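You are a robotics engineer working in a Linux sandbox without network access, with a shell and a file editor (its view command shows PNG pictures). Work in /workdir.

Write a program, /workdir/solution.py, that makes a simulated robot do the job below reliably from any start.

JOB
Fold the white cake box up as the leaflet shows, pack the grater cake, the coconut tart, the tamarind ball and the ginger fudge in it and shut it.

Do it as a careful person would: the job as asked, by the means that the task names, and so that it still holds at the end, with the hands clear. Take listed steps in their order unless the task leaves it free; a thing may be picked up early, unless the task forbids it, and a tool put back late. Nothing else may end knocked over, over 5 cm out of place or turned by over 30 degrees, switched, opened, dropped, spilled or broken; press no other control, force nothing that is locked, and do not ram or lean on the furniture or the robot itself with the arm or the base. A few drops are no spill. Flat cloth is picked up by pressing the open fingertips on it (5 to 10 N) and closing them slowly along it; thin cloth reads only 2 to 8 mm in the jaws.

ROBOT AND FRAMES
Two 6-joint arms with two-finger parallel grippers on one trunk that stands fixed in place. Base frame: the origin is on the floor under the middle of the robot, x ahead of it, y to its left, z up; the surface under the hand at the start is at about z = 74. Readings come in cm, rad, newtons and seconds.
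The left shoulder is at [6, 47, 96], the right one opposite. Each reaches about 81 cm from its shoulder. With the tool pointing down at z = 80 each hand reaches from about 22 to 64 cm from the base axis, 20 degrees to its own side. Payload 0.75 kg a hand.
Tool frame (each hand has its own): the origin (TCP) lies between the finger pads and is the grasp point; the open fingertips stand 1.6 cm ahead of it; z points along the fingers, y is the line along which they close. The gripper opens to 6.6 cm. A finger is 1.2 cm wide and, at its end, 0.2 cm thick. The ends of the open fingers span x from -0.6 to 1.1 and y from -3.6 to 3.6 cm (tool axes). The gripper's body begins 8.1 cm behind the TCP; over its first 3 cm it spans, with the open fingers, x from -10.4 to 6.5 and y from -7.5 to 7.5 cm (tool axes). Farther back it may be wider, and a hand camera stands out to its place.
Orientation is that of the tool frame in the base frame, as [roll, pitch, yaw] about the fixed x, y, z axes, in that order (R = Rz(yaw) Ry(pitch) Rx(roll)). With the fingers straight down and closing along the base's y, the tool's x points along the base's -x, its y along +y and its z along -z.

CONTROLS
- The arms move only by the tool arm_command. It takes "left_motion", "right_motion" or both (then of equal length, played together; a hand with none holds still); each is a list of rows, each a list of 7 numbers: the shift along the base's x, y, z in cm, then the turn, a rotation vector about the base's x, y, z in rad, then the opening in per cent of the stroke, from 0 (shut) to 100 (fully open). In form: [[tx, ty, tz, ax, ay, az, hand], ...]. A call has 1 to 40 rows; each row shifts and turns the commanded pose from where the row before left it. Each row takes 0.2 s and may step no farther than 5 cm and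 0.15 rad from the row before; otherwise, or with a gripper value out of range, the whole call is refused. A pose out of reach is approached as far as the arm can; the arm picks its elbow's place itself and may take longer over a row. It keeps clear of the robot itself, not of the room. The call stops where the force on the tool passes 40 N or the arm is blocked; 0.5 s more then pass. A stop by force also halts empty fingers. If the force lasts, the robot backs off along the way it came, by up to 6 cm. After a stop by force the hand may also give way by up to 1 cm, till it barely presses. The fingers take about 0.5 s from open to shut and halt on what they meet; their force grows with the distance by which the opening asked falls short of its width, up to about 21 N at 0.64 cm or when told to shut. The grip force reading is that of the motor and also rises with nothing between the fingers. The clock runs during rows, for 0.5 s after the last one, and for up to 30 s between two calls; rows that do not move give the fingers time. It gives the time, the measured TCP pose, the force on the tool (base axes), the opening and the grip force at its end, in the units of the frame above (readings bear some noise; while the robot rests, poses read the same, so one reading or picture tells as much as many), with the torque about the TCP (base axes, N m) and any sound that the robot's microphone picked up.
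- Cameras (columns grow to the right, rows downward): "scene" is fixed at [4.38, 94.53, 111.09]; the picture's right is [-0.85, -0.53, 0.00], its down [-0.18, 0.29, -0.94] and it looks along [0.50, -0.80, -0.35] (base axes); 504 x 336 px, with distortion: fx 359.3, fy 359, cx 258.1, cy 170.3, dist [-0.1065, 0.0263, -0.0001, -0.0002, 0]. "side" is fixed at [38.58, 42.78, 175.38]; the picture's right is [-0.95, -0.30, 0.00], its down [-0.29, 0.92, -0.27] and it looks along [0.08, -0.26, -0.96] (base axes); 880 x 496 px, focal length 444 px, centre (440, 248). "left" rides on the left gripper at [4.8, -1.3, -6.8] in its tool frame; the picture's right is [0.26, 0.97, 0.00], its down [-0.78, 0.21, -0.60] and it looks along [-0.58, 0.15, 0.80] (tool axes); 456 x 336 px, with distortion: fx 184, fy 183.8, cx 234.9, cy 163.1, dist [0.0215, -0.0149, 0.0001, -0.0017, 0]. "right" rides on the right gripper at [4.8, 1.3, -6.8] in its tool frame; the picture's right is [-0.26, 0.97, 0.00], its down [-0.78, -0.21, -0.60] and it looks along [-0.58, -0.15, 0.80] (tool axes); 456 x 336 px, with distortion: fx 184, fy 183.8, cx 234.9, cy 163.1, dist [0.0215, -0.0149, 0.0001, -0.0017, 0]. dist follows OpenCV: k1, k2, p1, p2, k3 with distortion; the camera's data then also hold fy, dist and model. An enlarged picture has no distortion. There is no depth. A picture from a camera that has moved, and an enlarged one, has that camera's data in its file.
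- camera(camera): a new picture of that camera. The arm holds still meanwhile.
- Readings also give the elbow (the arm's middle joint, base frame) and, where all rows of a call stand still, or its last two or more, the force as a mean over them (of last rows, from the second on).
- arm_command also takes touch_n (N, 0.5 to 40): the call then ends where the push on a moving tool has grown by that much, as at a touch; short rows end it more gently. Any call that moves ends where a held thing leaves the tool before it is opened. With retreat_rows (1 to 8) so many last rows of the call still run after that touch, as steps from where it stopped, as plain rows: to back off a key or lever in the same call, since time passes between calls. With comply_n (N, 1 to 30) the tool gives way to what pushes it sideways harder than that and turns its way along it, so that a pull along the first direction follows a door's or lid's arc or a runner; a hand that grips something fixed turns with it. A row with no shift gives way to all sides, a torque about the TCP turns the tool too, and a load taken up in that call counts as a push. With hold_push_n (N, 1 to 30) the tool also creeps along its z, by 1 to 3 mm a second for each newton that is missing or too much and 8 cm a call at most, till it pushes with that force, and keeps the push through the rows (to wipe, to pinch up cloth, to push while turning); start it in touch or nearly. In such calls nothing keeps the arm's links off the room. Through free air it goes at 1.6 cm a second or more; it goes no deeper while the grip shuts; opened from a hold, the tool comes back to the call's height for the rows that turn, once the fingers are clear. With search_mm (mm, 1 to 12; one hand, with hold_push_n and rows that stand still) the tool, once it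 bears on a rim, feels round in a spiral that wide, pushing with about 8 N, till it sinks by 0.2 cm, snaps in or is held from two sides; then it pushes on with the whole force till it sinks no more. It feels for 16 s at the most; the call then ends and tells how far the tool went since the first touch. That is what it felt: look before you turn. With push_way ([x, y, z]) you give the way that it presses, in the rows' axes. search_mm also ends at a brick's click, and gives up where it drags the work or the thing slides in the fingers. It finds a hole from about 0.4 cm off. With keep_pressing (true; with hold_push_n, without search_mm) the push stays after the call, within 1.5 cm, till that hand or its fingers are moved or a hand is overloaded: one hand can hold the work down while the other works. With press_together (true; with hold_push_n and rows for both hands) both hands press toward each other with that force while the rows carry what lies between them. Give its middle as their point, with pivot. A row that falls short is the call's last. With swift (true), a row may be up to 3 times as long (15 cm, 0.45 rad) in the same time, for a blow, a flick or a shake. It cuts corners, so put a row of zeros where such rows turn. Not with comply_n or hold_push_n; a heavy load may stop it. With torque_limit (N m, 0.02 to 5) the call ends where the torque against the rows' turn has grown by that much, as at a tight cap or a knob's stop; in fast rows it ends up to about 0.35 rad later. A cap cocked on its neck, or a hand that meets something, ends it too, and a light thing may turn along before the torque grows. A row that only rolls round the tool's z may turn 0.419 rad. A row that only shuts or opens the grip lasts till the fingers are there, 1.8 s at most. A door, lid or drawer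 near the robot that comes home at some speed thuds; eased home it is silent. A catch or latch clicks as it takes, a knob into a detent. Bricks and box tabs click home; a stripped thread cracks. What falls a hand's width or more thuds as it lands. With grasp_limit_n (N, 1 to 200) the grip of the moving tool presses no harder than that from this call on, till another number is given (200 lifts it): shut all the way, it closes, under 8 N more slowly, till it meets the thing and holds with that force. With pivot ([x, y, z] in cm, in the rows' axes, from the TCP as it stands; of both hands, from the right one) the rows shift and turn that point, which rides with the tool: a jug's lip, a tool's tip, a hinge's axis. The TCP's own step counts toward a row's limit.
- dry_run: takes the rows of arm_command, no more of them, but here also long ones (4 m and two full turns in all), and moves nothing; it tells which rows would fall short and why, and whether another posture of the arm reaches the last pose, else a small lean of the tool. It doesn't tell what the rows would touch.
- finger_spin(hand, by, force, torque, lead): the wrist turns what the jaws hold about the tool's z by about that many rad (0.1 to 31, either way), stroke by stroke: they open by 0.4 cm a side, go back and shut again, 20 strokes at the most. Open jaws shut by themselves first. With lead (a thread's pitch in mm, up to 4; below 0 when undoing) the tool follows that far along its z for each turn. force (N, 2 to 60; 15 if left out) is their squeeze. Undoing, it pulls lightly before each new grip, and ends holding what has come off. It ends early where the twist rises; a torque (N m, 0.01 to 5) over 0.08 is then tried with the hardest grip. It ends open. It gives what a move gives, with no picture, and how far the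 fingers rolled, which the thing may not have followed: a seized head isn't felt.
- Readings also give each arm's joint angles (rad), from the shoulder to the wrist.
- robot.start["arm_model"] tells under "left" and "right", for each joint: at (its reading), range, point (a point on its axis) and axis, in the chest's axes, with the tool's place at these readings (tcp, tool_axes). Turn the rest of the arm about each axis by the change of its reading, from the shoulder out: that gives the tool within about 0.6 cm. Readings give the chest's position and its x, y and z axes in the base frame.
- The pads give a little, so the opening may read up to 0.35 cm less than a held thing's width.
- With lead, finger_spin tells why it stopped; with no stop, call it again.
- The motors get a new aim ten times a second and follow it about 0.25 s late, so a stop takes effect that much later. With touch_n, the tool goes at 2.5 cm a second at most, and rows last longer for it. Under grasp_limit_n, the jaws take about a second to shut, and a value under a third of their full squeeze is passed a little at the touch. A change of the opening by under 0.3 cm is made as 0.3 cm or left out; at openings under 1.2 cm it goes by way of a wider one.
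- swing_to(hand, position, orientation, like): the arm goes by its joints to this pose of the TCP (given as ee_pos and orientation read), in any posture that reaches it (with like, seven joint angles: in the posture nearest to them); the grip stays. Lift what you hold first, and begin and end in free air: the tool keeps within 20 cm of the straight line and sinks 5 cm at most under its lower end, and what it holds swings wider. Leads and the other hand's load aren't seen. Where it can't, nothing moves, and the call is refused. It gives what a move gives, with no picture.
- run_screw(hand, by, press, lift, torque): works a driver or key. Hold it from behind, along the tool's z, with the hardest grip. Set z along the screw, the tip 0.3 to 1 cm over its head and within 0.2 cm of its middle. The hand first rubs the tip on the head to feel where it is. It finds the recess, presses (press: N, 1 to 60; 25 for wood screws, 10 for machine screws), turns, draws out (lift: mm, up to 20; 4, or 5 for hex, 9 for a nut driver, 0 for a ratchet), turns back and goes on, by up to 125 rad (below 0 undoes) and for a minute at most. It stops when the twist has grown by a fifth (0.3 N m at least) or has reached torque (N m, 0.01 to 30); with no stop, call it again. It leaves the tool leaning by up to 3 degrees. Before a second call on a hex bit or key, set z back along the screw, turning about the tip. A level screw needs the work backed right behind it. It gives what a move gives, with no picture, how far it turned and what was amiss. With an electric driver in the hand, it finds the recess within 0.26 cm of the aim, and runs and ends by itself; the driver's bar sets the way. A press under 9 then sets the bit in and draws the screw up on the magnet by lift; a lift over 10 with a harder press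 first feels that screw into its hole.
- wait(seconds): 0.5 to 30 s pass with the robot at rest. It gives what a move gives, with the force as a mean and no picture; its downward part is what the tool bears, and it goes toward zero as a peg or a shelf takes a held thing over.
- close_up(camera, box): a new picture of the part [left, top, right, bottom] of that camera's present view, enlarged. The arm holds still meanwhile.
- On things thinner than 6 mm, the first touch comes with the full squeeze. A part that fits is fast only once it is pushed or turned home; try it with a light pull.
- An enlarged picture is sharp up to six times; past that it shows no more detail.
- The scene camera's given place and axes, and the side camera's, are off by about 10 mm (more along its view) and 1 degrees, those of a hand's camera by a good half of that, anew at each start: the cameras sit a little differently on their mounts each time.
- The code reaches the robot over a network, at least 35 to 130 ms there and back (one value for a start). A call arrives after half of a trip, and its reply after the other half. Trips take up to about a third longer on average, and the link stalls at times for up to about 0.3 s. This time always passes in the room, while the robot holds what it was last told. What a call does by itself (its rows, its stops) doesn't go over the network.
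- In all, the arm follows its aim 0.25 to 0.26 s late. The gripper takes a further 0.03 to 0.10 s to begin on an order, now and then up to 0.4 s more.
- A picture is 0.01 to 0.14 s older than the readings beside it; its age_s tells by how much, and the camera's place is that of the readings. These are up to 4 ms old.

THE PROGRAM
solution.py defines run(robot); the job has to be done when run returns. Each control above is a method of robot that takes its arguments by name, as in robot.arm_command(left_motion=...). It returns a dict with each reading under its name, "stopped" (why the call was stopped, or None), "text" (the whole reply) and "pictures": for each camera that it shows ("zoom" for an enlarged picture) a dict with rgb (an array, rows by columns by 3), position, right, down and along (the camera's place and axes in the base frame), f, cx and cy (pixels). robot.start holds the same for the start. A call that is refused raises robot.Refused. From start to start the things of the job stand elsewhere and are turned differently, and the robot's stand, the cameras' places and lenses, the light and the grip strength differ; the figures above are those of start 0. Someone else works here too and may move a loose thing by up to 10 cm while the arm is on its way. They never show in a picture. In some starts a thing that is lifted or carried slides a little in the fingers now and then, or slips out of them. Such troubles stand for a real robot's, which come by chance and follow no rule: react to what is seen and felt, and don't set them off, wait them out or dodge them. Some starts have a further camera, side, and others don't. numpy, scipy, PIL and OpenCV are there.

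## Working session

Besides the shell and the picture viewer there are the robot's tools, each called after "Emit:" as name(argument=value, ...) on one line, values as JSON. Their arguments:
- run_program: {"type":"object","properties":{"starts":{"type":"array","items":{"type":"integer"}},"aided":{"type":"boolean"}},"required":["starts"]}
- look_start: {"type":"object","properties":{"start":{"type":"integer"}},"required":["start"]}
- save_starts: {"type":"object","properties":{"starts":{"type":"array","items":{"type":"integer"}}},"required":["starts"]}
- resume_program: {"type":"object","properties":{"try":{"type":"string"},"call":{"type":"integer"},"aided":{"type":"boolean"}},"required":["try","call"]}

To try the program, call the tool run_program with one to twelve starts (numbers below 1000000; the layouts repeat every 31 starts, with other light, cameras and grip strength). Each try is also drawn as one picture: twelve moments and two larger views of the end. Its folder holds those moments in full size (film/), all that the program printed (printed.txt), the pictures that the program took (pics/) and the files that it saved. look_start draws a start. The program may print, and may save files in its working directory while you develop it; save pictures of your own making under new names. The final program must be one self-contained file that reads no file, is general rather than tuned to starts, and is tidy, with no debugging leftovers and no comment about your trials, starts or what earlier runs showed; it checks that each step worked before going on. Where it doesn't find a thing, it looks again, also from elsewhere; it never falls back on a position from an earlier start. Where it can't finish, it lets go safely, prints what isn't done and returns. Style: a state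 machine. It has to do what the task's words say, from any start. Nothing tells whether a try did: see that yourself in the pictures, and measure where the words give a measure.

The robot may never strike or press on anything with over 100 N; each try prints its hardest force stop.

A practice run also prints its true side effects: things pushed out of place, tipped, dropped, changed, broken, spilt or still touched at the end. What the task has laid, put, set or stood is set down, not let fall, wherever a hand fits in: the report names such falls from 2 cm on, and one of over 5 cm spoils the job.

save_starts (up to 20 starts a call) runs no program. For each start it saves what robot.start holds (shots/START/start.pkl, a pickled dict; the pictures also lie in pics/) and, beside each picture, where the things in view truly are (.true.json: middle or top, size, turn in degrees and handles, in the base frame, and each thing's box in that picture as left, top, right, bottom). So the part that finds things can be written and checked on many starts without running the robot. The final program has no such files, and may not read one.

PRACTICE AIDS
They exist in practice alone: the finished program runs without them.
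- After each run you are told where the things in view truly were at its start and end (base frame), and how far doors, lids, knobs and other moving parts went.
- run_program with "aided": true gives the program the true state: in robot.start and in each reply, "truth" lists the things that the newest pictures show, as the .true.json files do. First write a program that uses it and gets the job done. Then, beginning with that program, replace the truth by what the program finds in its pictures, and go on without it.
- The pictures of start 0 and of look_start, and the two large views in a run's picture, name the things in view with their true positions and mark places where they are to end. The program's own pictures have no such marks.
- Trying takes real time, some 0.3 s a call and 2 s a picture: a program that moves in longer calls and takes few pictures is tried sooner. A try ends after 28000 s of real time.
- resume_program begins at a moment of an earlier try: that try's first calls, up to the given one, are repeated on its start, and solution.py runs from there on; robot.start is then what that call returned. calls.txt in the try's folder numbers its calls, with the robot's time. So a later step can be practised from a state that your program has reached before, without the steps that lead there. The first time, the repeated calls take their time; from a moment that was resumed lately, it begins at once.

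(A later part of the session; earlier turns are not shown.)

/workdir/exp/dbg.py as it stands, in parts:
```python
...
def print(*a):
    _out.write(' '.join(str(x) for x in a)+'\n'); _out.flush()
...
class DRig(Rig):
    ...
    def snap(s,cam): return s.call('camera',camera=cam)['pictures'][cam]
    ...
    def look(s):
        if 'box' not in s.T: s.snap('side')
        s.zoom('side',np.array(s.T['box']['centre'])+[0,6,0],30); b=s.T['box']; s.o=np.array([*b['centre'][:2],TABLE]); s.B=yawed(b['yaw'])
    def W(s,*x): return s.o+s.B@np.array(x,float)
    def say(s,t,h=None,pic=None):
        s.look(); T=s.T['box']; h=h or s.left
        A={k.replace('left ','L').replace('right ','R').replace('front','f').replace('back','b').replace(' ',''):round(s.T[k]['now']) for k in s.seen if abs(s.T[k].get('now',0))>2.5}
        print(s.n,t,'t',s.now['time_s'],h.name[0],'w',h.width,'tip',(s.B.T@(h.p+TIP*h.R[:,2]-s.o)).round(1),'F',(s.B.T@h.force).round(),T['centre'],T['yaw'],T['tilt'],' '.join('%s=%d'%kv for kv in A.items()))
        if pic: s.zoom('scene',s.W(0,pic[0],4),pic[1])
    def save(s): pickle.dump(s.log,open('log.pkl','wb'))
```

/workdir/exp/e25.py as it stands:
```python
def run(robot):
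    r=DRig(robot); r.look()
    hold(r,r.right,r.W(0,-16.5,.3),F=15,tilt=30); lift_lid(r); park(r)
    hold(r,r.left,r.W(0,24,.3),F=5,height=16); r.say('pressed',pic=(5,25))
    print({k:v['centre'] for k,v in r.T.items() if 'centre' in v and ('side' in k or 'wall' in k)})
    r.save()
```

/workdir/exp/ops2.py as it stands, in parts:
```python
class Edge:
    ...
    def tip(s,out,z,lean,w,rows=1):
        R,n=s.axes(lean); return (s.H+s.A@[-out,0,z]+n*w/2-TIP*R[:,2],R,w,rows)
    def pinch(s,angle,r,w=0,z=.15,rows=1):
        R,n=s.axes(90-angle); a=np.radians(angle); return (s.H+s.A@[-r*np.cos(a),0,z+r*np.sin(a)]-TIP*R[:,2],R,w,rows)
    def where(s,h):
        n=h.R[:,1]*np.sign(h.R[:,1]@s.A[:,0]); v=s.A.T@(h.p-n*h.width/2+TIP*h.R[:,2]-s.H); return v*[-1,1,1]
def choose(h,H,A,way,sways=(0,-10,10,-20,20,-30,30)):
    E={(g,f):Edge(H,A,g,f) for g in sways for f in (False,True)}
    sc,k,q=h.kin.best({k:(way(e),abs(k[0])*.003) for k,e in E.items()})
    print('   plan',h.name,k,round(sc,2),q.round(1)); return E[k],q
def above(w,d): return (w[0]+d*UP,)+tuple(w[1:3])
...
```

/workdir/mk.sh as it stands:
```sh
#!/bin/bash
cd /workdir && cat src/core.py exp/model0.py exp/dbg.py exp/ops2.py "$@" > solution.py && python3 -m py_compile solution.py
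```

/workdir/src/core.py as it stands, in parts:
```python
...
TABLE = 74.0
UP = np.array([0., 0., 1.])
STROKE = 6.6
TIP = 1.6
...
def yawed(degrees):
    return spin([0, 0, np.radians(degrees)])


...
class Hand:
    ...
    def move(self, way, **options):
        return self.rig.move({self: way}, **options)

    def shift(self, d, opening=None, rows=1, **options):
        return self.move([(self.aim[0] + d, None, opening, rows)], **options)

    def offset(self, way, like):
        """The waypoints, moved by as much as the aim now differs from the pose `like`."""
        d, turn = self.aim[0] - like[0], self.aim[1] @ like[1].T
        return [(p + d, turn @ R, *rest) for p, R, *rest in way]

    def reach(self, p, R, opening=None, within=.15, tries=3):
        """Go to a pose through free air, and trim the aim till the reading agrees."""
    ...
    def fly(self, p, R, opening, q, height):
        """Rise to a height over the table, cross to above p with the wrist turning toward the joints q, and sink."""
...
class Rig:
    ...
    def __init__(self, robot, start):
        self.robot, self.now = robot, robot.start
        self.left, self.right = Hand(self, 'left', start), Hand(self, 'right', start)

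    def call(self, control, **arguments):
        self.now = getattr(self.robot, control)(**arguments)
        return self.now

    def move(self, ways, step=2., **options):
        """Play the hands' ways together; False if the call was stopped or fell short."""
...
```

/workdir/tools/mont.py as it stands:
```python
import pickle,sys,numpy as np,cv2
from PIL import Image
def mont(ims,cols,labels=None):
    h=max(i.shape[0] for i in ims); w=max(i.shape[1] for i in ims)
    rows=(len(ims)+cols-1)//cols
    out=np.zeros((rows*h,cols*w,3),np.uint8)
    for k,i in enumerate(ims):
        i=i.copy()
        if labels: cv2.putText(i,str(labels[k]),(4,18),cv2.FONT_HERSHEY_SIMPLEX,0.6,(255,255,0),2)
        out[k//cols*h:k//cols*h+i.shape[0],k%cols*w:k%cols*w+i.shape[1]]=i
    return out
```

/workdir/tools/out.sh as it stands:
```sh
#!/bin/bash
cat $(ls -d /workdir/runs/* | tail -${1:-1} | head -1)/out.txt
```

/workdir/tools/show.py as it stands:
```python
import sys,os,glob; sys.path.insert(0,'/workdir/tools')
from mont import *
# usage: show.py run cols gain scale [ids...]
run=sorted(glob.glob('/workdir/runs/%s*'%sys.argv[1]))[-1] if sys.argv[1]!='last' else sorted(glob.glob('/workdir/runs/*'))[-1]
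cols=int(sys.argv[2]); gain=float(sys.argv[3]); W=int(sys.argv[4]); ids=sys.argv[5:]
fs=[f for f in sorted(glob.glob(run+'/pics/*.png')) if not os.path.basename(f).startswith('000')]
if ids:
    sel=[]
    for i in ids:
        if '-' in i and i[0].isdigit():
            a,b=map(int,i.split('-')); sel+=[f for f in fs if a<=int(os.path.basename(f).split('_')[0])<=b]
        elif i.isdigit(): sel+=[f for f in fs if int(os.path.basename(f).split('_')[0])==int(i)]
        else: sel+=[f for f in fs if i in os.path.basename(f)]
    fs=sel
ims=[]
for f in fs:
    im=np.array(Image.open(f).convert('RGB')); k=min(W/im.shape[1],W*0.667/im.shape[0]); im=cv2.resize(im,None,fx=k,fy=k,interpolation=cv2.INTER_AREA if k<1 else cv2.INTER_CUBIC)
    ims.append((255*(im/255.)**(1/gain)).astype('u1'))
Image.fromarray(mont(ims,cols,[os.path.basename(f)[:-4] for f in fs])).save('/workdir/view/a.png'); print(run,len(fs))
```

Emit:
resume_program(try="039_start0", call=40, aided=true)

```text
start 0: the program crashed; ended at 42 s after 2 calls; force stops 0; side effects: none; picture: runs/044_start0/film.png
truly, at the start (base frame, cm): white cake box middle [41.0, 19.8, 74.1], turned 17.0 degrees; grater cake middle [45.0, -8.2, 75.5], turned -69.0 degrees; white cake box inside top [41.0, 19.9, 74.3], turned 17.0 degrees; coconut tart middle [47.3, -15.9, 75.4], turned -73.0 degrees; tamarind ball middle [53.0, -5.7, 75.7], turned -73.0 degrees; ginger fudge middle [55.4, -13.4, 75.4], turned 7.0 degrees; white cake box left side middle [30.9, 16.7, 74.1], turned to 0.0 degrees (shut 90.0, open 0.0); white cake box left front ear middle [34.1, 5.9, 74.1], turned to -0.0 degrees (shut 90.0, open 0.0); white cake box front wall middle [44.2, 9.1, 74.1], turned to -0.0 degrees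 (shut 90.0, open 0.0); white cake box wall top middle [45.0, 6.4, 74.1], turned to -0.0 degrees (shut 90.0, open 0.0); white cake box left back ear middle [27.7, 27.3, 74.1], turned to 0.0 degrees (shut 90.0, open 0.0); cooling tray middle [50.2, -10.8, 74.6], turned -73.0 degrees; white cake box inner wall middle [45.8, 3.8, 74.1], turned to 0.0 degrees (shut 90.0, open 0.0); white cake box back wall middle [37.9, 30.4, 74.1], turned to -0.0 degrees (shut 90.0, open 0.0); white cake box right side middle [51.2, 22.8, 74.1], turned to 0.0 degrees (shut 90.0, open 0.0); white cake box right front ear middle [54.4, 12.0, 74.1], turned to -0.0 degrees (shut 90.0, open 0.0)
truly, at the end (base frame, cm): white cake box middle [42.5, 23.4, 74.2], turned -9.0 degrees; grater cake middle [45.0, -8.2, 75.5], turned -69.0 degrees; white cake box inside top [42.5, 23.5, 74.3], turned -9.0 degrees; coconut tart middle [47.3, -15.9, 75.4], turned -73.0 degrees; tamarind ball middle [53.0, -5.7, 75.7], turned -73.0 degrees; ginger fudge middle [55.4, -13.4, 75.4], turned 7.0 degrees; white cake box inner wall middle [39.9, 6.9, 74.2], turned to 0.1 degrees (shut 90.0, open 0.0); white cake box wall top middle [40.3, 9.6, 74.2], turned to -0.0 degrees (shut 90.0, open 0.0); white cake box front wall middle [40.7, 12.4, 74.2], turned to -0.0 degrees (shut 90.0, open 0.0); white cake box left front ear middle [30.2, 13.9, 74.2], turned to 0.0 degrees (shut 90.0, open 0.0); white cake box right front ear middle [51.2, 10.6, 74.2], turned to 0.0 degrees (shut 90.0, open 0.0); white cake box left side middle [32.0, 25.0, 74.2], turned to 0.0 degrees (shut 90.0, open 0.0); white cake box right side middle [52.9, 21.7, 74.2], turned to 0.2 degrees (shut 90.0, open 0.0); cooling tray middle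 [50.2, -10.8, 74.6], turned -73.0 degrees; white cake box back wall middle [44.2, 34.4, 74.1], turned to 0.0 degrees (shut 90.0, open 0.0); white cake box left back ear middle [33.7, 36.0, 74.2], turned to 0.1 degrees (shut 90.0, open 0.0)
truly, parts that move: white cake box left side turns from 90 (shut) to 0 (open) degrees: 0 at the start, 0 to 0 on the way, 0 at the end; white cake box left front ear turns from 90 (shut) to 0 (open) degrees: -0 at the start, -0 to -0 on the way, 0 at the end; white cake box front wall turns from 90 (shut) to 0 (open) degrees: -0 at the start, -0 to -0 on the way, -0 at the end; white cake box wall top turns from 90 (shut) to 0 (open) degrees: -0 at the start, -0 to -0 on the way, -0 at the end; white cake box left back ear turns from 90 (shut) to 0 (open) degrees: 0 at the start, 0 to 0.1 on the way, 0.1 at the end; white cake box inner wall turns from 90 (shut) to 0 (open) degrees: 0 at the start, 0 to 0.1 on the way, 0.1 at the end; white cake box back wall turns from 90 (shut) to 0 (open) degrees: -0 at the start, -0 to -0 on the way, 0 at the end; white cake box right side turns from 90 (shut) to 0 (open) degrees: 0 at the start, 0 to 0.2 on the way, 0.2 at the end
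Traceback (most recent call last):
  File "solution.py", line 302, in run
    hold(r,r.right,r.W(0,-16.5,.3),F=15,tilt=30); lift_lid(r); park(r)
    ~~~~^^^^^^^^^^^^^^^^^^^^^^^^^^^^^^^^^^^^^^^^
  File "solution.py", line 271, in hold
    w,q=press_pose(r,h,P,tilt); h.fly(*above(w,4),q,height); h.reach(*above(w,1.2),within=.3)
        ~~~~~~~~~~^^^^^^^^^^^^
  File "solution.py", line 268, in press_pose
    R=yawed(az)@spin([0,-np.radians(t),0])@yawed(roll)@np.diag([-1.,1,-1]); ways[t,roll]=([(P-TIP*R[:,2],R,0)],t*.002+np.linalg.norm(rotvec(R@h.R.T))*.02)
                                                                                                                                              ^^^
  File "solution.py", line 125, in <lambda>
    R = property(lambda self: Rotation.from_euler('xyz', self.rig.now[self.name + '_orientation']).as_matrix())
                                                         ~~~~~~~~~~~~^^^^^^^^^^^^^^^^^^^^^^^^^^^^
KeyError: 'right_orientation'
```

```bash
cd /workdir && tools/out.sh
```

```text
(no output)
```

```bash
cd /workdir && python3 - <<'E'
s=open('src/core.py').read()
s=s.replace("""        self.now = getattr(self.robot, control)(**arguments)
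        return self.now""","""        reply = getattr(self.robot, control)(**arguments)
        self.now.update(reply)
        return reply""").replace("self.robot, self.now = robot, robot.start","self.robot, self.now = robot, dict(robot.start)")
open('src/core.py','w').write(s)
E
./mk.sh exp/e25.py
```

```text
(no output)
```

Emit:
resume_program(try="039_start0", call=40, aided=true)

```text
start 0: the program ran to its end; ended at 80 s after 38 calls; force stops 0; side effects: sweet box lid is still touched; picture: runs/045_start0/film.png
truly, at the start (base frame, cm): white cake box middle [41.0, 19.8, 74.1], turned 17.0 degrees; grater cake middle [45.0, -8.2, 75.5], turned -69.0 degrees; white cake box inside top [41.0, 19.9, 74.3], turned 17.0 degrees; coconut tart middle [47.3, -15.9, 75.4], turned -73.0 degrees; tamarind ball middle [53.0, -5.7, 75.7], turned -73.0 degrees; ginger fudge middle [55.4, -13.4, 75.4], turned 7.0 degrees; white cake box left side middle [30.9, 16.7, 74.1], turned to 0.0 degrees (shut 90.0, open 0.0); white cake box left front ear middle [34.1, 5.9, 74.1], turned to -0.0 degrees (shut 90.0, open 0.0); white cake box front wall middle [44.2, 9.1, 74.1], turned to -0.0 degrees (shut 90.0, open 0.0); white cake box wall top middle [45.0, 6.4, 74.1], turned to -0.0 degrees (shut 90.0, open 0.0); white cake box left back ear middle [27.7, 27.3, 74.1], turned to 0.0 degrees (shut 90.0, open 0.0); cooling tray middle [50.2, -10.8, 74.6], turned -73.0 degrees; white cake box inner wall middle [45.8, 3.8, 74.1], turned to 0.0 degrees (shut 90.0, open 0.0); white cake box back wall middle [37.9, 30.4, 74.1], turned to -0.0 degrees (shut 90.0, open 0.0); white cake box right side middle [51.2, 22.8, 74.1], turned to 0.0 degrees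 (shut 90.0, open 0.0); white cake box right front ear middle [54.4, 12.0, 74.1], turned to -0.0 degrees (shut 90.0, open 0.0)
truly, at the end (base frame, cm): white cake box middle [42.2, 21.4, 74.2], turned -9.0 degrees; grater cake middle [45.0, -8.2, 75.5], turned -69.0 degrees; white cake box inside top [42.2, 21.6, 74.3], turned -9.0 degrees; coconut tart middle [47.3, -15.9, 75.4], turned -73.0 degrees; tamarind ball middle [53.0, -5.7, 75.7], turned -73.0 degrees; ginger fudge middle [55.4, -13.4, 75.4], turned 7.0 degrees; white cake box lid middle [45.4, 42.9, 74.1], turned to 0.0 degrees (shut 90.0, open 0.0); white cake box lid flap middle [47.0, 52.9, 74.1], turned to 0.1 degrees (shut 90.0, open 0.0); white cake box right lid wing middle [55.0, 41.8, 74.1], turned to 0.1 degrees (shut 90.0, open 0.0); white cake box left lid wing middle [36.0, 44.7, 74.2], turned to 0.2 degrees (shut 90.0, open 0.0); white cake box back wall middle [43.8, 32.4, 74.1], turned to -0.0 degrees (shut 90.0, open 0.0); white cake box right back ear middle [54.3, 30.8, 74.2], turned to 0.1 degrees (shut 90.0, open 0.0); white cake box left back ear middle [33.4, 34.0, 74.2], turned to 0.1 degrees (shut 90.0, open 0.0); white cake box right side middle [52.7, 19.8, 74.2], turned to 0.2 degrees (shut 90.0, open 0.0); white cake box left side middle [31.7, 23.0, 74.2], turned to 0.0 degrees (shut 90.0, open 0.0); cooling tray middle [50.2, -10.8, 74.6], turned -73.0 degrees
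truly, parts that move: white cake box left side turns from 90 (shut) to 0 (open) degrees: 0 at the start, 0 to 0 on the way, 0 at the end; white cake box left front ear turns from 90 (shut) to 0 (open) degrees: -0 at the start, -0 to -0 on the way, 0 at the end; white cake box front wall turns from 90 (shut) to 0 (open) degrees: -0 at the start, -0 to -0 on the way, -0 at the end; white cake box wall top turns from 90 (shut) to 0 (open) degrees: -0 at the start, -0 to -0 on the way, -0 at the end; white cake box left back ear turns from 90 (shut) to 0 (open) degrees: 0 at the start, 0 to 0.1 on the way, 0.1 at the end; white cake box inner wall turns from 90 (shut) to 0 (open) degrees: 0 at the start, 0 to 0.1 on the way, 0.1 at the end; white cake box back wall turns from 90 (shut) to 0 (open) degrees: -0 at the start, -0 to -0 on the way, -0 at the end; white cake box right side turns from 90 (shut) to 0 (open) degrees: 0 at the start, 0 to 0.2 on the way, 0.2 at the end
```

```bash
cd /workdir && tools/out.sh
```

```text
  ! 3 right an: row 4 (row 4: the arm would meet the other arm; short by 3.6 cm and 0.122 rad)
  ! 4 right an: row 1 (row 1: the arm would meet the other arm; short by 1.5 cm and 0.035 rad)
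  ! 5 right an: row 1 (row 1: the arm would meet the robot's body; short by 0.0 cm and 0.0 rad)
6 hold t 44.9 r w 0.0 tip [ -1.5 -25.1  16. ] F [1. 1. 4.] [42.5, 23.4, 74.2] -9.0 0 
   plan left (0, False) 0.25 [-0.3  0.7  1.7  0.4  1.   2.4]
  ! 8 stopped in row 2 (left hand): the arm was blocked (arm near the other arm); the commanded pose is now the meas
  ! 8 left  n: row 1 (row 1: the arm would meet the other arm; short by 2.0 cm and 0.0 rad)
   edge [19.94 -0.16 -0.04] [5.6 9.1 6.3]
15 4 [18.48 -0.49 -0.01] t 58.8 l w 6.6 tip [-0.4 30.8  1.2] F [10.  5. -6.] [42.2, 21.6, 74.2] -9.0 0 
17 9 [16.87 -0.51  1.6 ] t 60.4 l w 6.6 tip [-0.4 29.4  2.8] F [10.  4. -6.] [42.1, 21.4, 74.2] -9.0 0 
19 16 [14.95 -0.42  3.76] t 62.1 l w 6.6 tip [-0.3 27.5  4.9] F [11.  4. -5.] [42.1, 21.4, 74.2] -9.0 0 
21 25 [12.57 -0.36  6.27] t 63.7 l w 6.6 tip [-0.3 25.1  7.4] F [10.  3. -4.] [42.1, 21.4, 74.2] -9.0 0 
23 35 [ 9.67 -0.26  8.67] t 65.3 l w 6.6 tip [-0.1 22.2  9.8] F [11.  3. -5.] [42.1, 21.4, 74.2] -9.0 0 
25 45 [ 6.49 -0.19 10.69] t 67.0 l w 6.6 tip [-0.1 19.  11.8] F [11.  2. -3.] [42.1, 21.4, 74.2] -9.0 0 
27 55 [ 3.19 -0.2  11.98] t 68.6 l w 6.6 tip [-0.1 15.7 13.1] F [ 9.  1. -4.] [42.1, 21.4, 74.2] -9.0 0 
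30 off t 71.4 l w 6.6 tip [-0.3 25.1 10.1] F [-10.  -4.   1.] [42.1, 21.4, 74.2] -9.0 0 
35 hold t 80.1 l w 0.0 tip [ 0.  23.9  0.3] F [-0.  0. 14.] [42.2, 21.4, 74.2] -9.0 0 
36 pressed t 80.1 l w 0.0 tip [ 0.  23.9  0.3] F [-0.  0. 14.] [42.2, 21.4, 74.2] -9.0 0 
{'inner wall': [39.7, 5.0, 74.2], 'wall top': [40.1, 7.7, 74.2], 'front wall': [40.5, 10.4, 74.2], 'left side': [31.7, 23.0, 74.2], 'right side': [52.7, 19.8, 74.2], 'back wall': [43.8, 32.4, 74.1]}
```

```bash
cd /workdir && sed -i 's/^    hold(r,r.right,r.W(0,-16.5,.3),F=15,tilt=30)/    r.left.move([(r.W(0,-16,14),None,None),(r.W(0,20,16),None,None)],step=4); hold(r,r.right,r.W(0,-16.5,.3),F=15,tilt=30)/' exp/e25.py && ./mk.sh exp/e25.py
```

```text
(no output)
```

Emit:
resume_program(try="039_start0", call=40, aided=true)

```text
start 0: the program ran to its end; ended at 87 s after 38 calls; force stops 0; side effects: sweet box lid is still touched; picture: runs/046_start0/film.png
truly, at the start (base frame, cm): white cake box middle [41.0, 19.8, 74.1], turned 17.0 degrees; grater cake middle [45.0, -8.2, 75.5], turned -69.0 degrees; white cake box inside top [41.0, 19.9, 74.3], turned 17.0 degrees; coconut tart middle [47.3, -15.9, 75.4], turned -73.0 degrees; tamarind ball middle [53.0, -5.7, 75.7], turned -73.0 degrees; ginger fudge middle [55.4, -13.4, 75.4], turned 7.0 degrees; white cake box left side middle [30.9, 16.7, 74.1], turned to 0.0 degrees (shut 90.0, open 0.0); white cake box left front ear middle [34.1, 5.9, 74.1], turned to -0.0 degrees (shut 90.0, open 0.0); white cake box front wall middle [44.2, 9.1, 74.1], turned to -0.0 degrees (shut 90.0, open 0.0); white cake box wall top middle [45.0, 6.4, 74.1], turned to -0.0 degrees (shut 90.0, open 0.0); white cake box left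 back ear middle [27.7, 27.3, 74.1], turned to 0.0 degrees (shut 90.0, open 0.0); cooling tray middle [50.2, -10.8, 74.6], turned -73.0 degrees; white cake box inner wall middle [45.8, 3.8, 74.1], turned to 0.0 degrees (shut 90.0, open 0.0); white cake box back wall middle [37.9, 30.4, 74.1], turned to -0.0 degrees (shut 90.0, open 0.0); white cake box right side middle [51.2, 22.8, 74.1], turned to 0.0 degrees (shut 90.0, open 0.0); white cake box right front ear middle [54.4, 12.0, 74.1], turned to -0.0 degrees (shut 90.0, open 0.0)
truly, at the end (base frame, cm): white cake box middle [42.7, 23.7, 75.6], turned -9.0 degrees; grater cake middle [45.0, -8.2, 75.5], turned -69.0 degrees; white cake box inside top [42.8, 23.9, 75.7], turned -9.0 degrees; coconut tart middle [47.3, -15.9, 75.4], turned -73.0 degrees; tamarind ball middle [53.0, -5.7, 75.7], turned -73.0 degrees; ginger fudge middle [55.4, -13.4, 75.4], turned 7.0 degrees; white cake box lid middle [46.0, 45.1, 74.1], turned to 7.7 degrees (shut 90.0, open 0.0); white cake box lid flap middle [47.6, 55.2, 74.2], turned to 1.2 degrees (shut 90.0, open 0.0); white cake box left lid wing middle [36.6, 46.9, 74.2], turned to 0.2 degrees (shut 90.0, open 0.0); white cake box right lid wing middle [55.6, 44.0, 74.1], turned to 0.1 degrees (shut 90.0, open 0.0); white cake box back wall middle [44.4, 34.7, 74.5], turned to -2.7 degrees (shut 90.0, open 0.0); white cake box left back ear middle [33.9, 36.2, 74.6], turned to 0.1 degrees (shut 90.0, open 0.0); white cake box right back ear middle [54.9, 33.0, 74.6], turned to 0.1 degrees (shut 90.0, open 0.0); cooling tray middle [50.2, -10.8, 74.6], turned -73.0 degrees; white cake box left side middle [32.2, 25.3, 75.6], turned to 0.0 degrees (shut 90.0, open 0.0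); white cake box right side middle [53.2, 22.1, 75.6], turned to 0.2 degrees (shut 90.0, open 0.0)
truly, parts that move: white cake box left side turns from 90 (shut) to 0 (open) degrees: 0 at the start, 0 to 0 on the way, 0 at the end; white cake box left front ear turns from 90 (shut) to 0 (open) degrees: -0 at the start, -0 to 0.1 on the way, 0.1 at the end; white cake box front wall turns from 90 (shut) to 0 (open) degrees: -0 at the start, -0 to -0 on the way, 0 at the end; white cake box wall top turns from 90 (shut) to 0 (open) degrees: -0 at the start, -0.3 to -0 on the way, 0 at the end; white cake box left back ear turns from 90 (shut) to 0 (open) degrees: 0 at the start, 0 to 0.1 on the way, 0.1 at the end; white cake box inner wall turns from 90 (shut) to 0 (open) degrees: 0 at the start, 0 to 0.4 on the way, 0.1 at the end; white cake box back wall turns from 90 (shut) to 0 (open) degrees: -0 at the start, -2.7 to -0 on the way, -2.7 at the end; white cake box right side turns from 90 (shut) to 0 (open) degrees: 0 at the start, 0 to 0.2 on the way, 0.2 at the end
```

```bash
cd /workdir && tools/out.sh
```

```text
8 hold t 51.2 r w 0.0 tip [ -0.  -16.3   0.8] F [ -6. -13.  16.] [42.9, 24.1, 74.2] -9.0 0 
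   plan left (0, False) 0.25 [-0.4  0.7  1.6  0.4  1.   2.4]
   edge [20.47 -0.15 -0.05] [13.7 15.5  3.8]
15 4 [20.42 -0.81  0.05] t 63.9 l w 6.6 tip [-0.1 30.7  1.2] F [ 2. 10. -6.] [42.8, 24.3, 74.2] -8.0 0 
17 9 [20.35 -0.83  1.81] t 65.6 l w 6.6 tip [-0.1 30.7  2.9] F [ 2. 10. -6.] [42.8, 24.3, 74.1] -8.0 0 lid=4
19 16 [20.07 -0.83  4.28] t 67.2 l w 6.6 tip [-0.1 30.4  5.4] F [ 0. 10. -5.] [42.8, 24.3, 74.1] -8.0 0 lid=8
21 25 [19.22 -0.79  7.34] t 68.9 l w 6.6 tip [-0.1 29.5  8.4] F [-2.  9. -3.] [42.8, 24.3, 74.1] -8.0 0 lidflap=4 lid=15
23 35 [17.52 -0.6  10.64] t 70.5 l w 6.6 tip [ 0.  27.8 11.7] F [ 4. 10. -1.] [42.9, 24.3, 74.1] -8.0 0 lidflap=5 lid=31
25 45 [15.33 -0.42 13.58] t 72.2 l w 6.6 tip [ 0.1 25.7 14.7] F [3. 9. 2.] [42.9, 24.2, 74.1] -8.0 0 lidflap=5 lid=41
27 55 [12.69 -0.18 16.05] t 73.8 l w 6.6 tip [ 0.2 23.  17.1] F [ 4. 10.  5.] [43.0, 24.2, 74.1] -8.0 0 lidflap=5 lid=52
30 off t 76.6 l w 6.6 tip [ 0.3 31.4 13.5] F [-10.  -7.  -1.] [43.0, 24.3, 74.2] -8.0 0 lid=14
35 hold t 86.3 l w 0.0 tip [-0.2 24.6  0.3] F [-2. -0. 15.] [42.7, 23.7, 75.6] -9.0 5 lid=8 bwall=-3
36 pressed t 86.3 l w 0.0 tip [-0.2 24.6  0.3] F [-2. -0. 15.] [42.7, 23.7, 75.6] -9.0 5 lid=8 bwall=-3
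{'inner wall': [40.2, 7.3, 74.2], 'wall top': [40.6, 10.0, 74.2], 'front wall': [41.4, 13.3, 74.2], 'left side': [32.2, 25.3, 75.6], 'right side': [53.2, 22.1, 75.6], 'back wall': [44.4, 34.7, 74.5]}
```

```bash
cd /workdir && cat >> exp/ops2.py <<'E'
def grab_front(r,he,lean=45,X=0):
    h=r.right; r.look(); z=max(.9,he-2.6); out=4.97-(he-z)*np.tan(np.radians(lean))+.3
    way=lambda e:[e.tip(out+4,z,lean,STROKE),e.tip(out,z,lean,STROKE),e.tip(out-.4,z+1,lean,0),e.tip(out,z+7,lean,0)]
    e,q=choose(h,r.W(X,-13.9,0),r.B@yawed(90),way); w=way(e)
    h.fly(*above(w[0],2),q,10); h.reach(*w[0][:3],within=.3); h.reach(*w[1][:3],within=.3); r.say('under %s'%e.where(h),h); r.snap('right')
    h.move(h.offset([w[2][:3]+(8,)],w[1])); r.say('shut %s'%e.where(h),h); r.snap('right')
def catch(r,d,H,Yf,L,he,lean=28,D=3,top=140,drop=0,dwell=10,sways=(0,-10,10,-20,20,-30,30)):
    h=r.left; r.look(); A=r.B@yawed(d); t=np.radians(lean); gap=.6
    u,z=L-D*np.sin(t)+gap*np.cos(t),max(.6,he-D*np.cos(t)-gap*np.sin(t)); rr=L-D; a0=90-lean
    way=lambda e:[e.tip(u+5*np.sin(t)+.7,z+5*np.cos(t),lean,STROKE),e.tip(u+.7,z,lean,STROKE),e.tip(u,z,lean,STROKE),e.pinch(a0,rr,z=.5,rows=12)]+[e.pinch(a,rr,z=.5) for a in np.linspace(a0,top,13)[1:]]
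    e,q=choose(h,r.o+A@[-H,Yf,0],A,way,sways); w=way(e)
    h.fly(*w[0][:3],q,12); h.reach(*w[1][:3],within=.2); h.reach(*w[2][:3],within=.2); r.say('ready %s'%e.where(h)); r.snap('left')
    w=h.offset(w[3:],w[2]); ways={h:w[:1]}
    if drop: ways[r.right]=[(r.right.aim[0]-drop*UP,None,None,12)]
    r.move(ways); r.say('shut %s'%e.where(h),pic=(0,20)); r.snap('left')
    h.move(w[1:]+[(None,None,None,dwell)]); r.say('rolled %s'%e.where(h),pic=(0,20))
    h.move(w[-2:2:-1]); r.say('back'); h.move([(None,None,3,3)]); h.shift(-6*h.aim[1][:,2],rows=3); r.say('free')
E
cat > exp/e26.py <<'E'
def run(robot):
    r=DRig(robot); r.look()
    grab_front(r,3.1)
    r.left.aim=r.left.p,r.left.R; r.left.shift(14*UP); r.right.shift(6*UP,rows=6); r.say('ramp',r.right,pic=(5,25))
    print({k:r.T[k]['centre'] for k in r.seen if 'centre' in r.T[k] and ('side' in k or 'wall' in k or 'ear' in k)})
    r.save()
E
./mk.sh exp/e26.py; tail -1 runs/046*/calls.txt
```

```text
78 86.6 s close_up
```

Emit:
resume_program(try="046_start0", call=78, aided=true)

```text
start 0: the program ran to its end; ended at 98 s after 16 calls; force stops 0; side effects: sweet box inner is still touched; picture: runs/047_start0/film.png
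truly, at the start (base frame, cm): white cake box middle [41.0, 19.8, 74.1], turned 17.0 degrees; grater cake middle [45.0, -8.2, 75.5], turned -69.0 degrees; white cake box inside top [41.0, 19.9, 74.3], turned 17.0 degrees; coconut tart middle [47.3, -15.9, 75.4], turned -73.0 degrees; tamarind ball middle [53.0, -5.7, 75.7], turned -73.0 degrees; ginger fudge middle [55.4, -13.4, 75.4], turned 7.0 degrees; white cake box left side middle [30.9, 16.7, 74.1], turned to 0.0 degrees (shut 90.0, open 0.0); white cake box left front ear middle [34.1, 5.9, 74.1], turned to -0.0 degrees (shut 90.0, open 0.0); white cake box front wall middle [44.2, 9.1, 74.1], turned to -0.0 degrees (shut 90.0, open 0.0); white cake box wall top middle [45.0, 6.4, 74.1], turned to -0.0 degrees (shut 90.0, open 0.0); white cake box left back ear middle [27.7, 27.3, 74.1], turned to 0.0 degrees (shut 90.0, open 0.0); cooling tray middle [50.2, -10.8, 74.6], turned -73.0 degrees; white cake box inner wall middle [45.8, 3.8, 74.1], turned to 0.0 degrees (shut 90.0, open 0.0); white cake box back wall middle [37.9, 30.4, 74.1], turned to -0.0 degrees (shut 90.0, open 0.0); white cake box right side middle [51.2, 22.8, 74.1], turned to 0.0 degrees (shut 90.0, open 0.0); white cake box right front ear middle [54.4, 12.0, 74.1], turned to -0.0 degrees (shut 90.0, open 0.0)
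truly, at the end (base frame, cm): white cake box middle [42.4, 22.0, 75.8], turned -9.0 degrees; grater cake middle [45.0, -8.2, 75.5], turned -69.0 degrees; white cake box inside top [42.5, 22.2, 75.9], turned -9.0 degrees; coconut tart middle [47.3, -15.9, 75.4], turned -73.0 degrees; tamarind ball middle [53.0, -5.7, 75.7], turned -73.0 degrees; ginger fudge middle [55.4, -13.4, 75.4], turned 7.0 degrees; white cake box inner wall middle [40.1, 6.5, 80.0], turned to 21.2 degrees (shut 90.0, open 0.0); white cake box wall top middle [40.4, 8.5, 78.2], turned to 9.5 degrees (shut 90.0, open 0.0); white cake box front wall middle [40.8, 11.1, 77.4], turned to 7.4 degrees (shut 90.0, open 0.0); white cake box right front ear middle [51.2, 9.3, 77.2], turned to 1.1 degrees (shut 90.0, open 0.0); white cake box left front ear middle [30.3, 12.5, 77.2], turned to 0.9 degrees (shut 90.0, open 0.0); white cake box lid flap middle [47.2, 53.3, 75.4], turned to 1.2 degrees (shut 90.0, open 0.0); white cake box lid middle [45.7, 43.3, 74.7], turned to 10.9 degrees (shut 90.0, open 0.0); white cake box left lid wing middle [36.2, 45.1, 74.7], turned to 0.2 degrees (shut 90.0, open 0.0); white cake box right lid wing middle [55.2, 42.2, 74.7], turned to 0.1 degrees (shut 90.0, open 0.0); white cake box right side middle [52.9, 20.4, 75.8], turned to 0.2 degrees (shut 90.0, open 0.0)
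truly, parts that move: white cake box left side turns from 90 (shut) to 0 (open) degrees: 0 at the start, 0 to 0 on the way, 0 at the end; white cake box left front ear turns from 90 (shut) to 0 (open) degrees: -0 at the start, -0 to 0.9 on the way, 0.9 at the end; white cake box front wall turns from 90 (shut) to 0 (open) degrees: -0 at the start, -0 to 7.4 on the way, 7.4 at the end; white cake box wall top turns from 90 (shut) to 0 (open) degrees: -0 at the start, -0.3 to 13.8 on the way, 9.5 at the end; white cake box left back ear turns from 90 (shut) to 0 (open) degrees: 0 at the start, 0 to 0.1 on the way, 0.1 at the end; white cake box inner wall turns from 90 (shut) to 0 (open) degrees: 0 at the start, 0 to 24.7 on the way, 21.2 at the end; white cake box back wall turns from 90 (shut) to 0 (open) degrees: -0 at the start, -2.7 to -0 on the way, -2.4 at the end; white cake box right side turns from 90 (shut) to 0 (open) degrees: 0 at the start, 0 to 0.2 on the way, 0.2 at the end
```

```bash
cd /workdir && tools/out.sh; ls runs/047*/pics | grep png | tr '\n' ' '
```

```text
   plan right (0, False) 0.25 [ 0.9  0.8  1.5  1.2  0.4 -0. ]
7 under [ 3.05 -0.15  0.68] t 91.4 r w 6.56 tip [  0.2 -14.6   3. ] F [ -6. -11.   4.] [42.7, 23.7, 75.5] -9.0 5 lid=8 bwall=-3
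10 shut [2.04 0.61 1.02] t 94.2 r w 0.31 tip [ -0.5 -15.3   1.1] F [ 4. 14.  0.] [42.5, 23.2, 74.2] -9.0 1 innerwall=23 walltop=14
14 ramp t 98.0 r w 0.2 tip [ -0.2 -14.8   5.4] F [ 4.  9. -6.] [42.4, 22.0, 75.8] -9.0 7 innerwall=21 walltop=10 fwall=7 lid=11
{'inner wall': [40.1, 6.5, 80.0], 'wall top': [40.4, 8.5, 78.2], 'front wall': [40.8, 11.1, 77.4], 'right front ear': [51.2, 9.3, 77.2], 'left front ear': [30.3, 12.5, 77.2], 'right side': [52.9, 20.4, 75.8]}
094_zoom.png 095_side.png 096_zoom.png 097_zoom.png 102_zoom.png 103_right.png 105_zoom.png 106_right.png 110_zoom.png 111_scene.png 112_zoom.png 
```

```bash
cd /workdir && cat >> exp/ops2.py <<'E'
def tipz(h): return (h.p+TIP*h.R[:,2])[2]-TABLE
def raise_to(r,z):
    h=r.right
    for k in range(3):
        d=z-tipz(h)
        if abs(d)>.4: h.shift(d*UP,rows=int(abs(d))+2)
    r.say('ramp',h)
E
cat > exp/e27.py <<'E'
def run(robot):
    r=DRig(robot); r.look(); r.right.opening=0
    raise_to(r,9.5)
    print({k:r.T[k]['centre'] for k in r.seen if 'centre' in r.T[k] and ('side' in k or 'wall' in k or 'ear' in k)})
    catch(r,0,8.15,-3,4.9,4.0,drop=9)
    r.save()
E
./mk.sh exp/e27.py; tail -1 runs/047*/calls.txt
```

```text
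94 98.3 s close_up
```

Emit:
resume_program(try="047_start0", call=94, aided=true)

```text
start 0: the program ran to its end; ended at 122 s after 25 calls; force stops 0; side effects: sweet box inner is still touched; picture: runs/048_start0/film.png
truly, at the start (base frame, cm): white cake box middle [41.0, 19.8, 74.1], turned 17.0 degrees; grater cake middle [45.0, -8.2, 75.5], turned -69.0 degrees; white cake box inside top [41.0, 19.9, 74.3], turned 17.0 degrees; coconut tart middle [47.3, -15.9, 75.4], turned -73.0 degrees; tamarind ball middle [53.0, -5.7, 75.7], turned -73.0 degrees; ginger fudge middle [55.4, -13.4, 75.4], turned 7.0 degrees; white cake box left side middle [30.9, 16.7, 74.1], turned to 0.0 degrees (shut 90.0, open 0.0); white cake box left front ear middle [34.1, 5.9, 74.1], turned to -0.0 degrees (shut 90.0, open 0.0); white cake box front wall middle [44.2, 9.1, 74.1], turned to -0.0 degrees (shut 90.0, open 0.0); white cake box wall top middle [45.0, 6.4, 74.1], turned to -0.0 degrees (shut 90.0, open 0.0); white cake box left back ear middle [27.7, 27.3, 74.1], turned to 0.0 degrees (shut 90.0, open 0.0); cooling tray middle [50.2, -10.8, 74.6], turned -73.0 degrees; white cake box inner wall middle [45.8, 3.8, 74.1], turned to 0.0 degrees (shut 90.0, open 0.0); white cake box back wall middle [37.9, 30.4, 74.1], turned to -0.0 degrees (shut 90.0, open 0.0); white cake box right side middle [51.2, 22.8, 74.1], turned to 0.0 degrees (shut 90.0, open 0.0); white cake box right front ear middle [54.4, 12.0, 74.1], turned to -0.0 degrees (shut 90.0, open 0.0)
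truly, at the end (base frame, cm): white cake box middle [42.5, 22.1, 74.4], turned -7.0 degrees; grater cake middle [45.0, -8.2, 75.5], turned -69.0 degrees; white cake box inside top [42.5, 22.3, 74.5], turned -7.0 degrees; coconut tart middle [47.3, -15.9, 75.4], turned -73.0 degrees; tamarind ball middle [53.0, -5.7, 75.7], turned -73.0 degrees; ginger fudge middle [55.4, -13.4, 75.4], turned 7.0 degrees; white cake box inner wall middle [40.7, 6.5, 77.9], turned to 18.6 degrees (shut 90.0, open 0.0); white cake box wall top middle [40.9, 8.5, 76.0], turned to 8.2 degrees (shut 90.0, open 0.0); white cake box left side middle [33.7, 23.1, 76.9], turned to 73.5 degrees (shut 90.0, open 0.0); white cake box front wall middle [41.2, 11.2, 75.2], turned to 16.6 degrees (shut 90.0, open 0.0); white cake box left front ear middle [31.9, 12.1, 76.9], turned to -11.6 degrees (shut 90.0, open 0.0); white cake box left back ear middle [34.9, 34.1, 76.8], turned to -1.2 degrees (shut 90.0, open 0.0); white cake box right front ear middle [51.7, 9.7, 74.4], turned to 1.0 degrees (shut 90.0, open 0.0); white cake box back wall middle [43.7, 33.2, 74.3], turned to 0.1 degrees (shut 90.0, open 0.0); white cake box right side middle [53.0, 20.9, 74.2], turned to 1.3 degrees (shut 90.0, open 0.0); cooling tray middle [50.2, -10.8, 74.6], turned -73.0 degrees
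truly, parts that move: white cake box left side turns from 90 (shut) to 0 (open) degrees: 0 at the start, 0 to 135.8 on the way, 73.5 at the end; white cake box left front ear turns from 90 (shut) to 0 (open) degrees: -0 at the start, -19.4 to 0.9 on the way, -11.6 at the end; white cake box front wall turns from 90 (shut) to 0 (open) degrees: -0 at the start, -0 to 19.6 on the way, 16.6 at the end; white cake box wall top turns from 90 (shut) to 0 (open) degrees: -0 at the start, -0 to 13.8 on the way, 8.2 at the end; white cake box left back ear turns from 90 (shut) to 0 (open) degrees: 0 at the start, -2.7 to 5.1 on the way, -1.2 at the end; white cake box inner wall turns from 90 (shut) to 0 (open) degrees: 0 at the start, 0 to 24.7 on the way, 18.6 at the end; white cake box back wall turns from 90 (shut) to 0 (open) degrees: -0 at the start, -2.7 to 4.3 on the way, 0.1 at the end; white cake box right side turns from 90 (shut) to 0 (open) degrees: 0 at the start, 0 to 3.2 on the way, 1.3 at the end
```

```bash
cd /workdir && tools/out.sh; cat > tools/pics.py <<'E'
import sys,glob,json,os,subprocess
# shows the scene close-ups and hand pictures of the last run
run=sorted(glob.glob('/workdir/runs/*'))[-1]; ids=[]
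for f in sorted(glob.glob(run+'/pics/*.png')):
    b=os.path.basename(f); n=b.split('_')[0]
    if n=='000' or 'side' in b or 'scene' in b: continue
    if 'zoom' in b:
        j=json.load(open(f[:-4]+'.json'))
        if j['position'][2]>150: continue
    ids.append(str(int(n)))
a=sys.argv[1:]+['4','1.4','320'][len(sys.argv)-1:]
if len(a)>3: ids=ids[int(a[3]):(int(a[4]) if len(a)>4 else None)]
subprocess.run(['python3','/workdir/tools/show.py','last',*a[:3],*ids])
E
python3 tools/pics.py 4 1.4 320
```

```text
5 ramp t 101.2 r w 0.2 tip [ -0.4 -14.3   9.5] F [-1.  1. -7.] [42.2, 21.3, 77.8] -8.0 16 innerwall=17 walltop=7 fwall=6 lid=15
{'inner wall': [40.0, 6.3, 84.1], 'wall top': [40.3, 8.2, 82.1], 'front wall': [40.6, 10.8, 81.1], 'right front ear': [51.1, 9.0, 80.9], 'left front ear': [30.1, 12.1, 80.9], 'right side': [52.7, 19.7, 77.8]}
   plan left (-30, True) 0.01 [ 0.7  0.1  2.6  2.5  0.3 -0.4]
11 ready [4.01 0.02 1.07] t 107.9 l w 6.6 tip [-9.7 -2.8  2.6] F [-8.  3.  5.] [42.7, 20.9, 77.7] -9.0 16 innerwall=15 walltop=6 fwall=11 Lbear=5 bwall=4
14 shut [1.1  0.44 1.73] t 111.0 l w 0.54 tip [-9.9 -3.5  1.9] F [-4.  4.  4.] [43.2, 21.9, 74.6] -9.0 2 innerwall=19 Lside=51 walltop=8 fwall=17
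19 rolled [-1.4   0.76  1.45] t 116.3 l w 0.2 tip [-7.7 -2.4  1.4] F [-17.   9.   9.] [43.2, 21.6, 74.6] -6.0 3 innerwall=19 Lside=136 walltop=9 fwall=16 Lfear=-19 Lbear=-3 Rside=3
22 back t 118.8 l w 0.2 tip [-9.  -3.   1.3] F [ 7. -2. -2.] [42.7, 21.8, 74.2] -6.0 0 innerwall=17 Lside=83 walltop=8 fwall=20 Lfear=-16
25 free t 121.8 l w 3.03 tip [-9.  -0.7  6.6] F [ 7. -3. -6.] [42.5, 22.1, 74.4] -7.0 1 innerwall=19 walltop=8 Lside=74 fwall=17 Lfear=-12
/workdir/runs/048_start0 5
```

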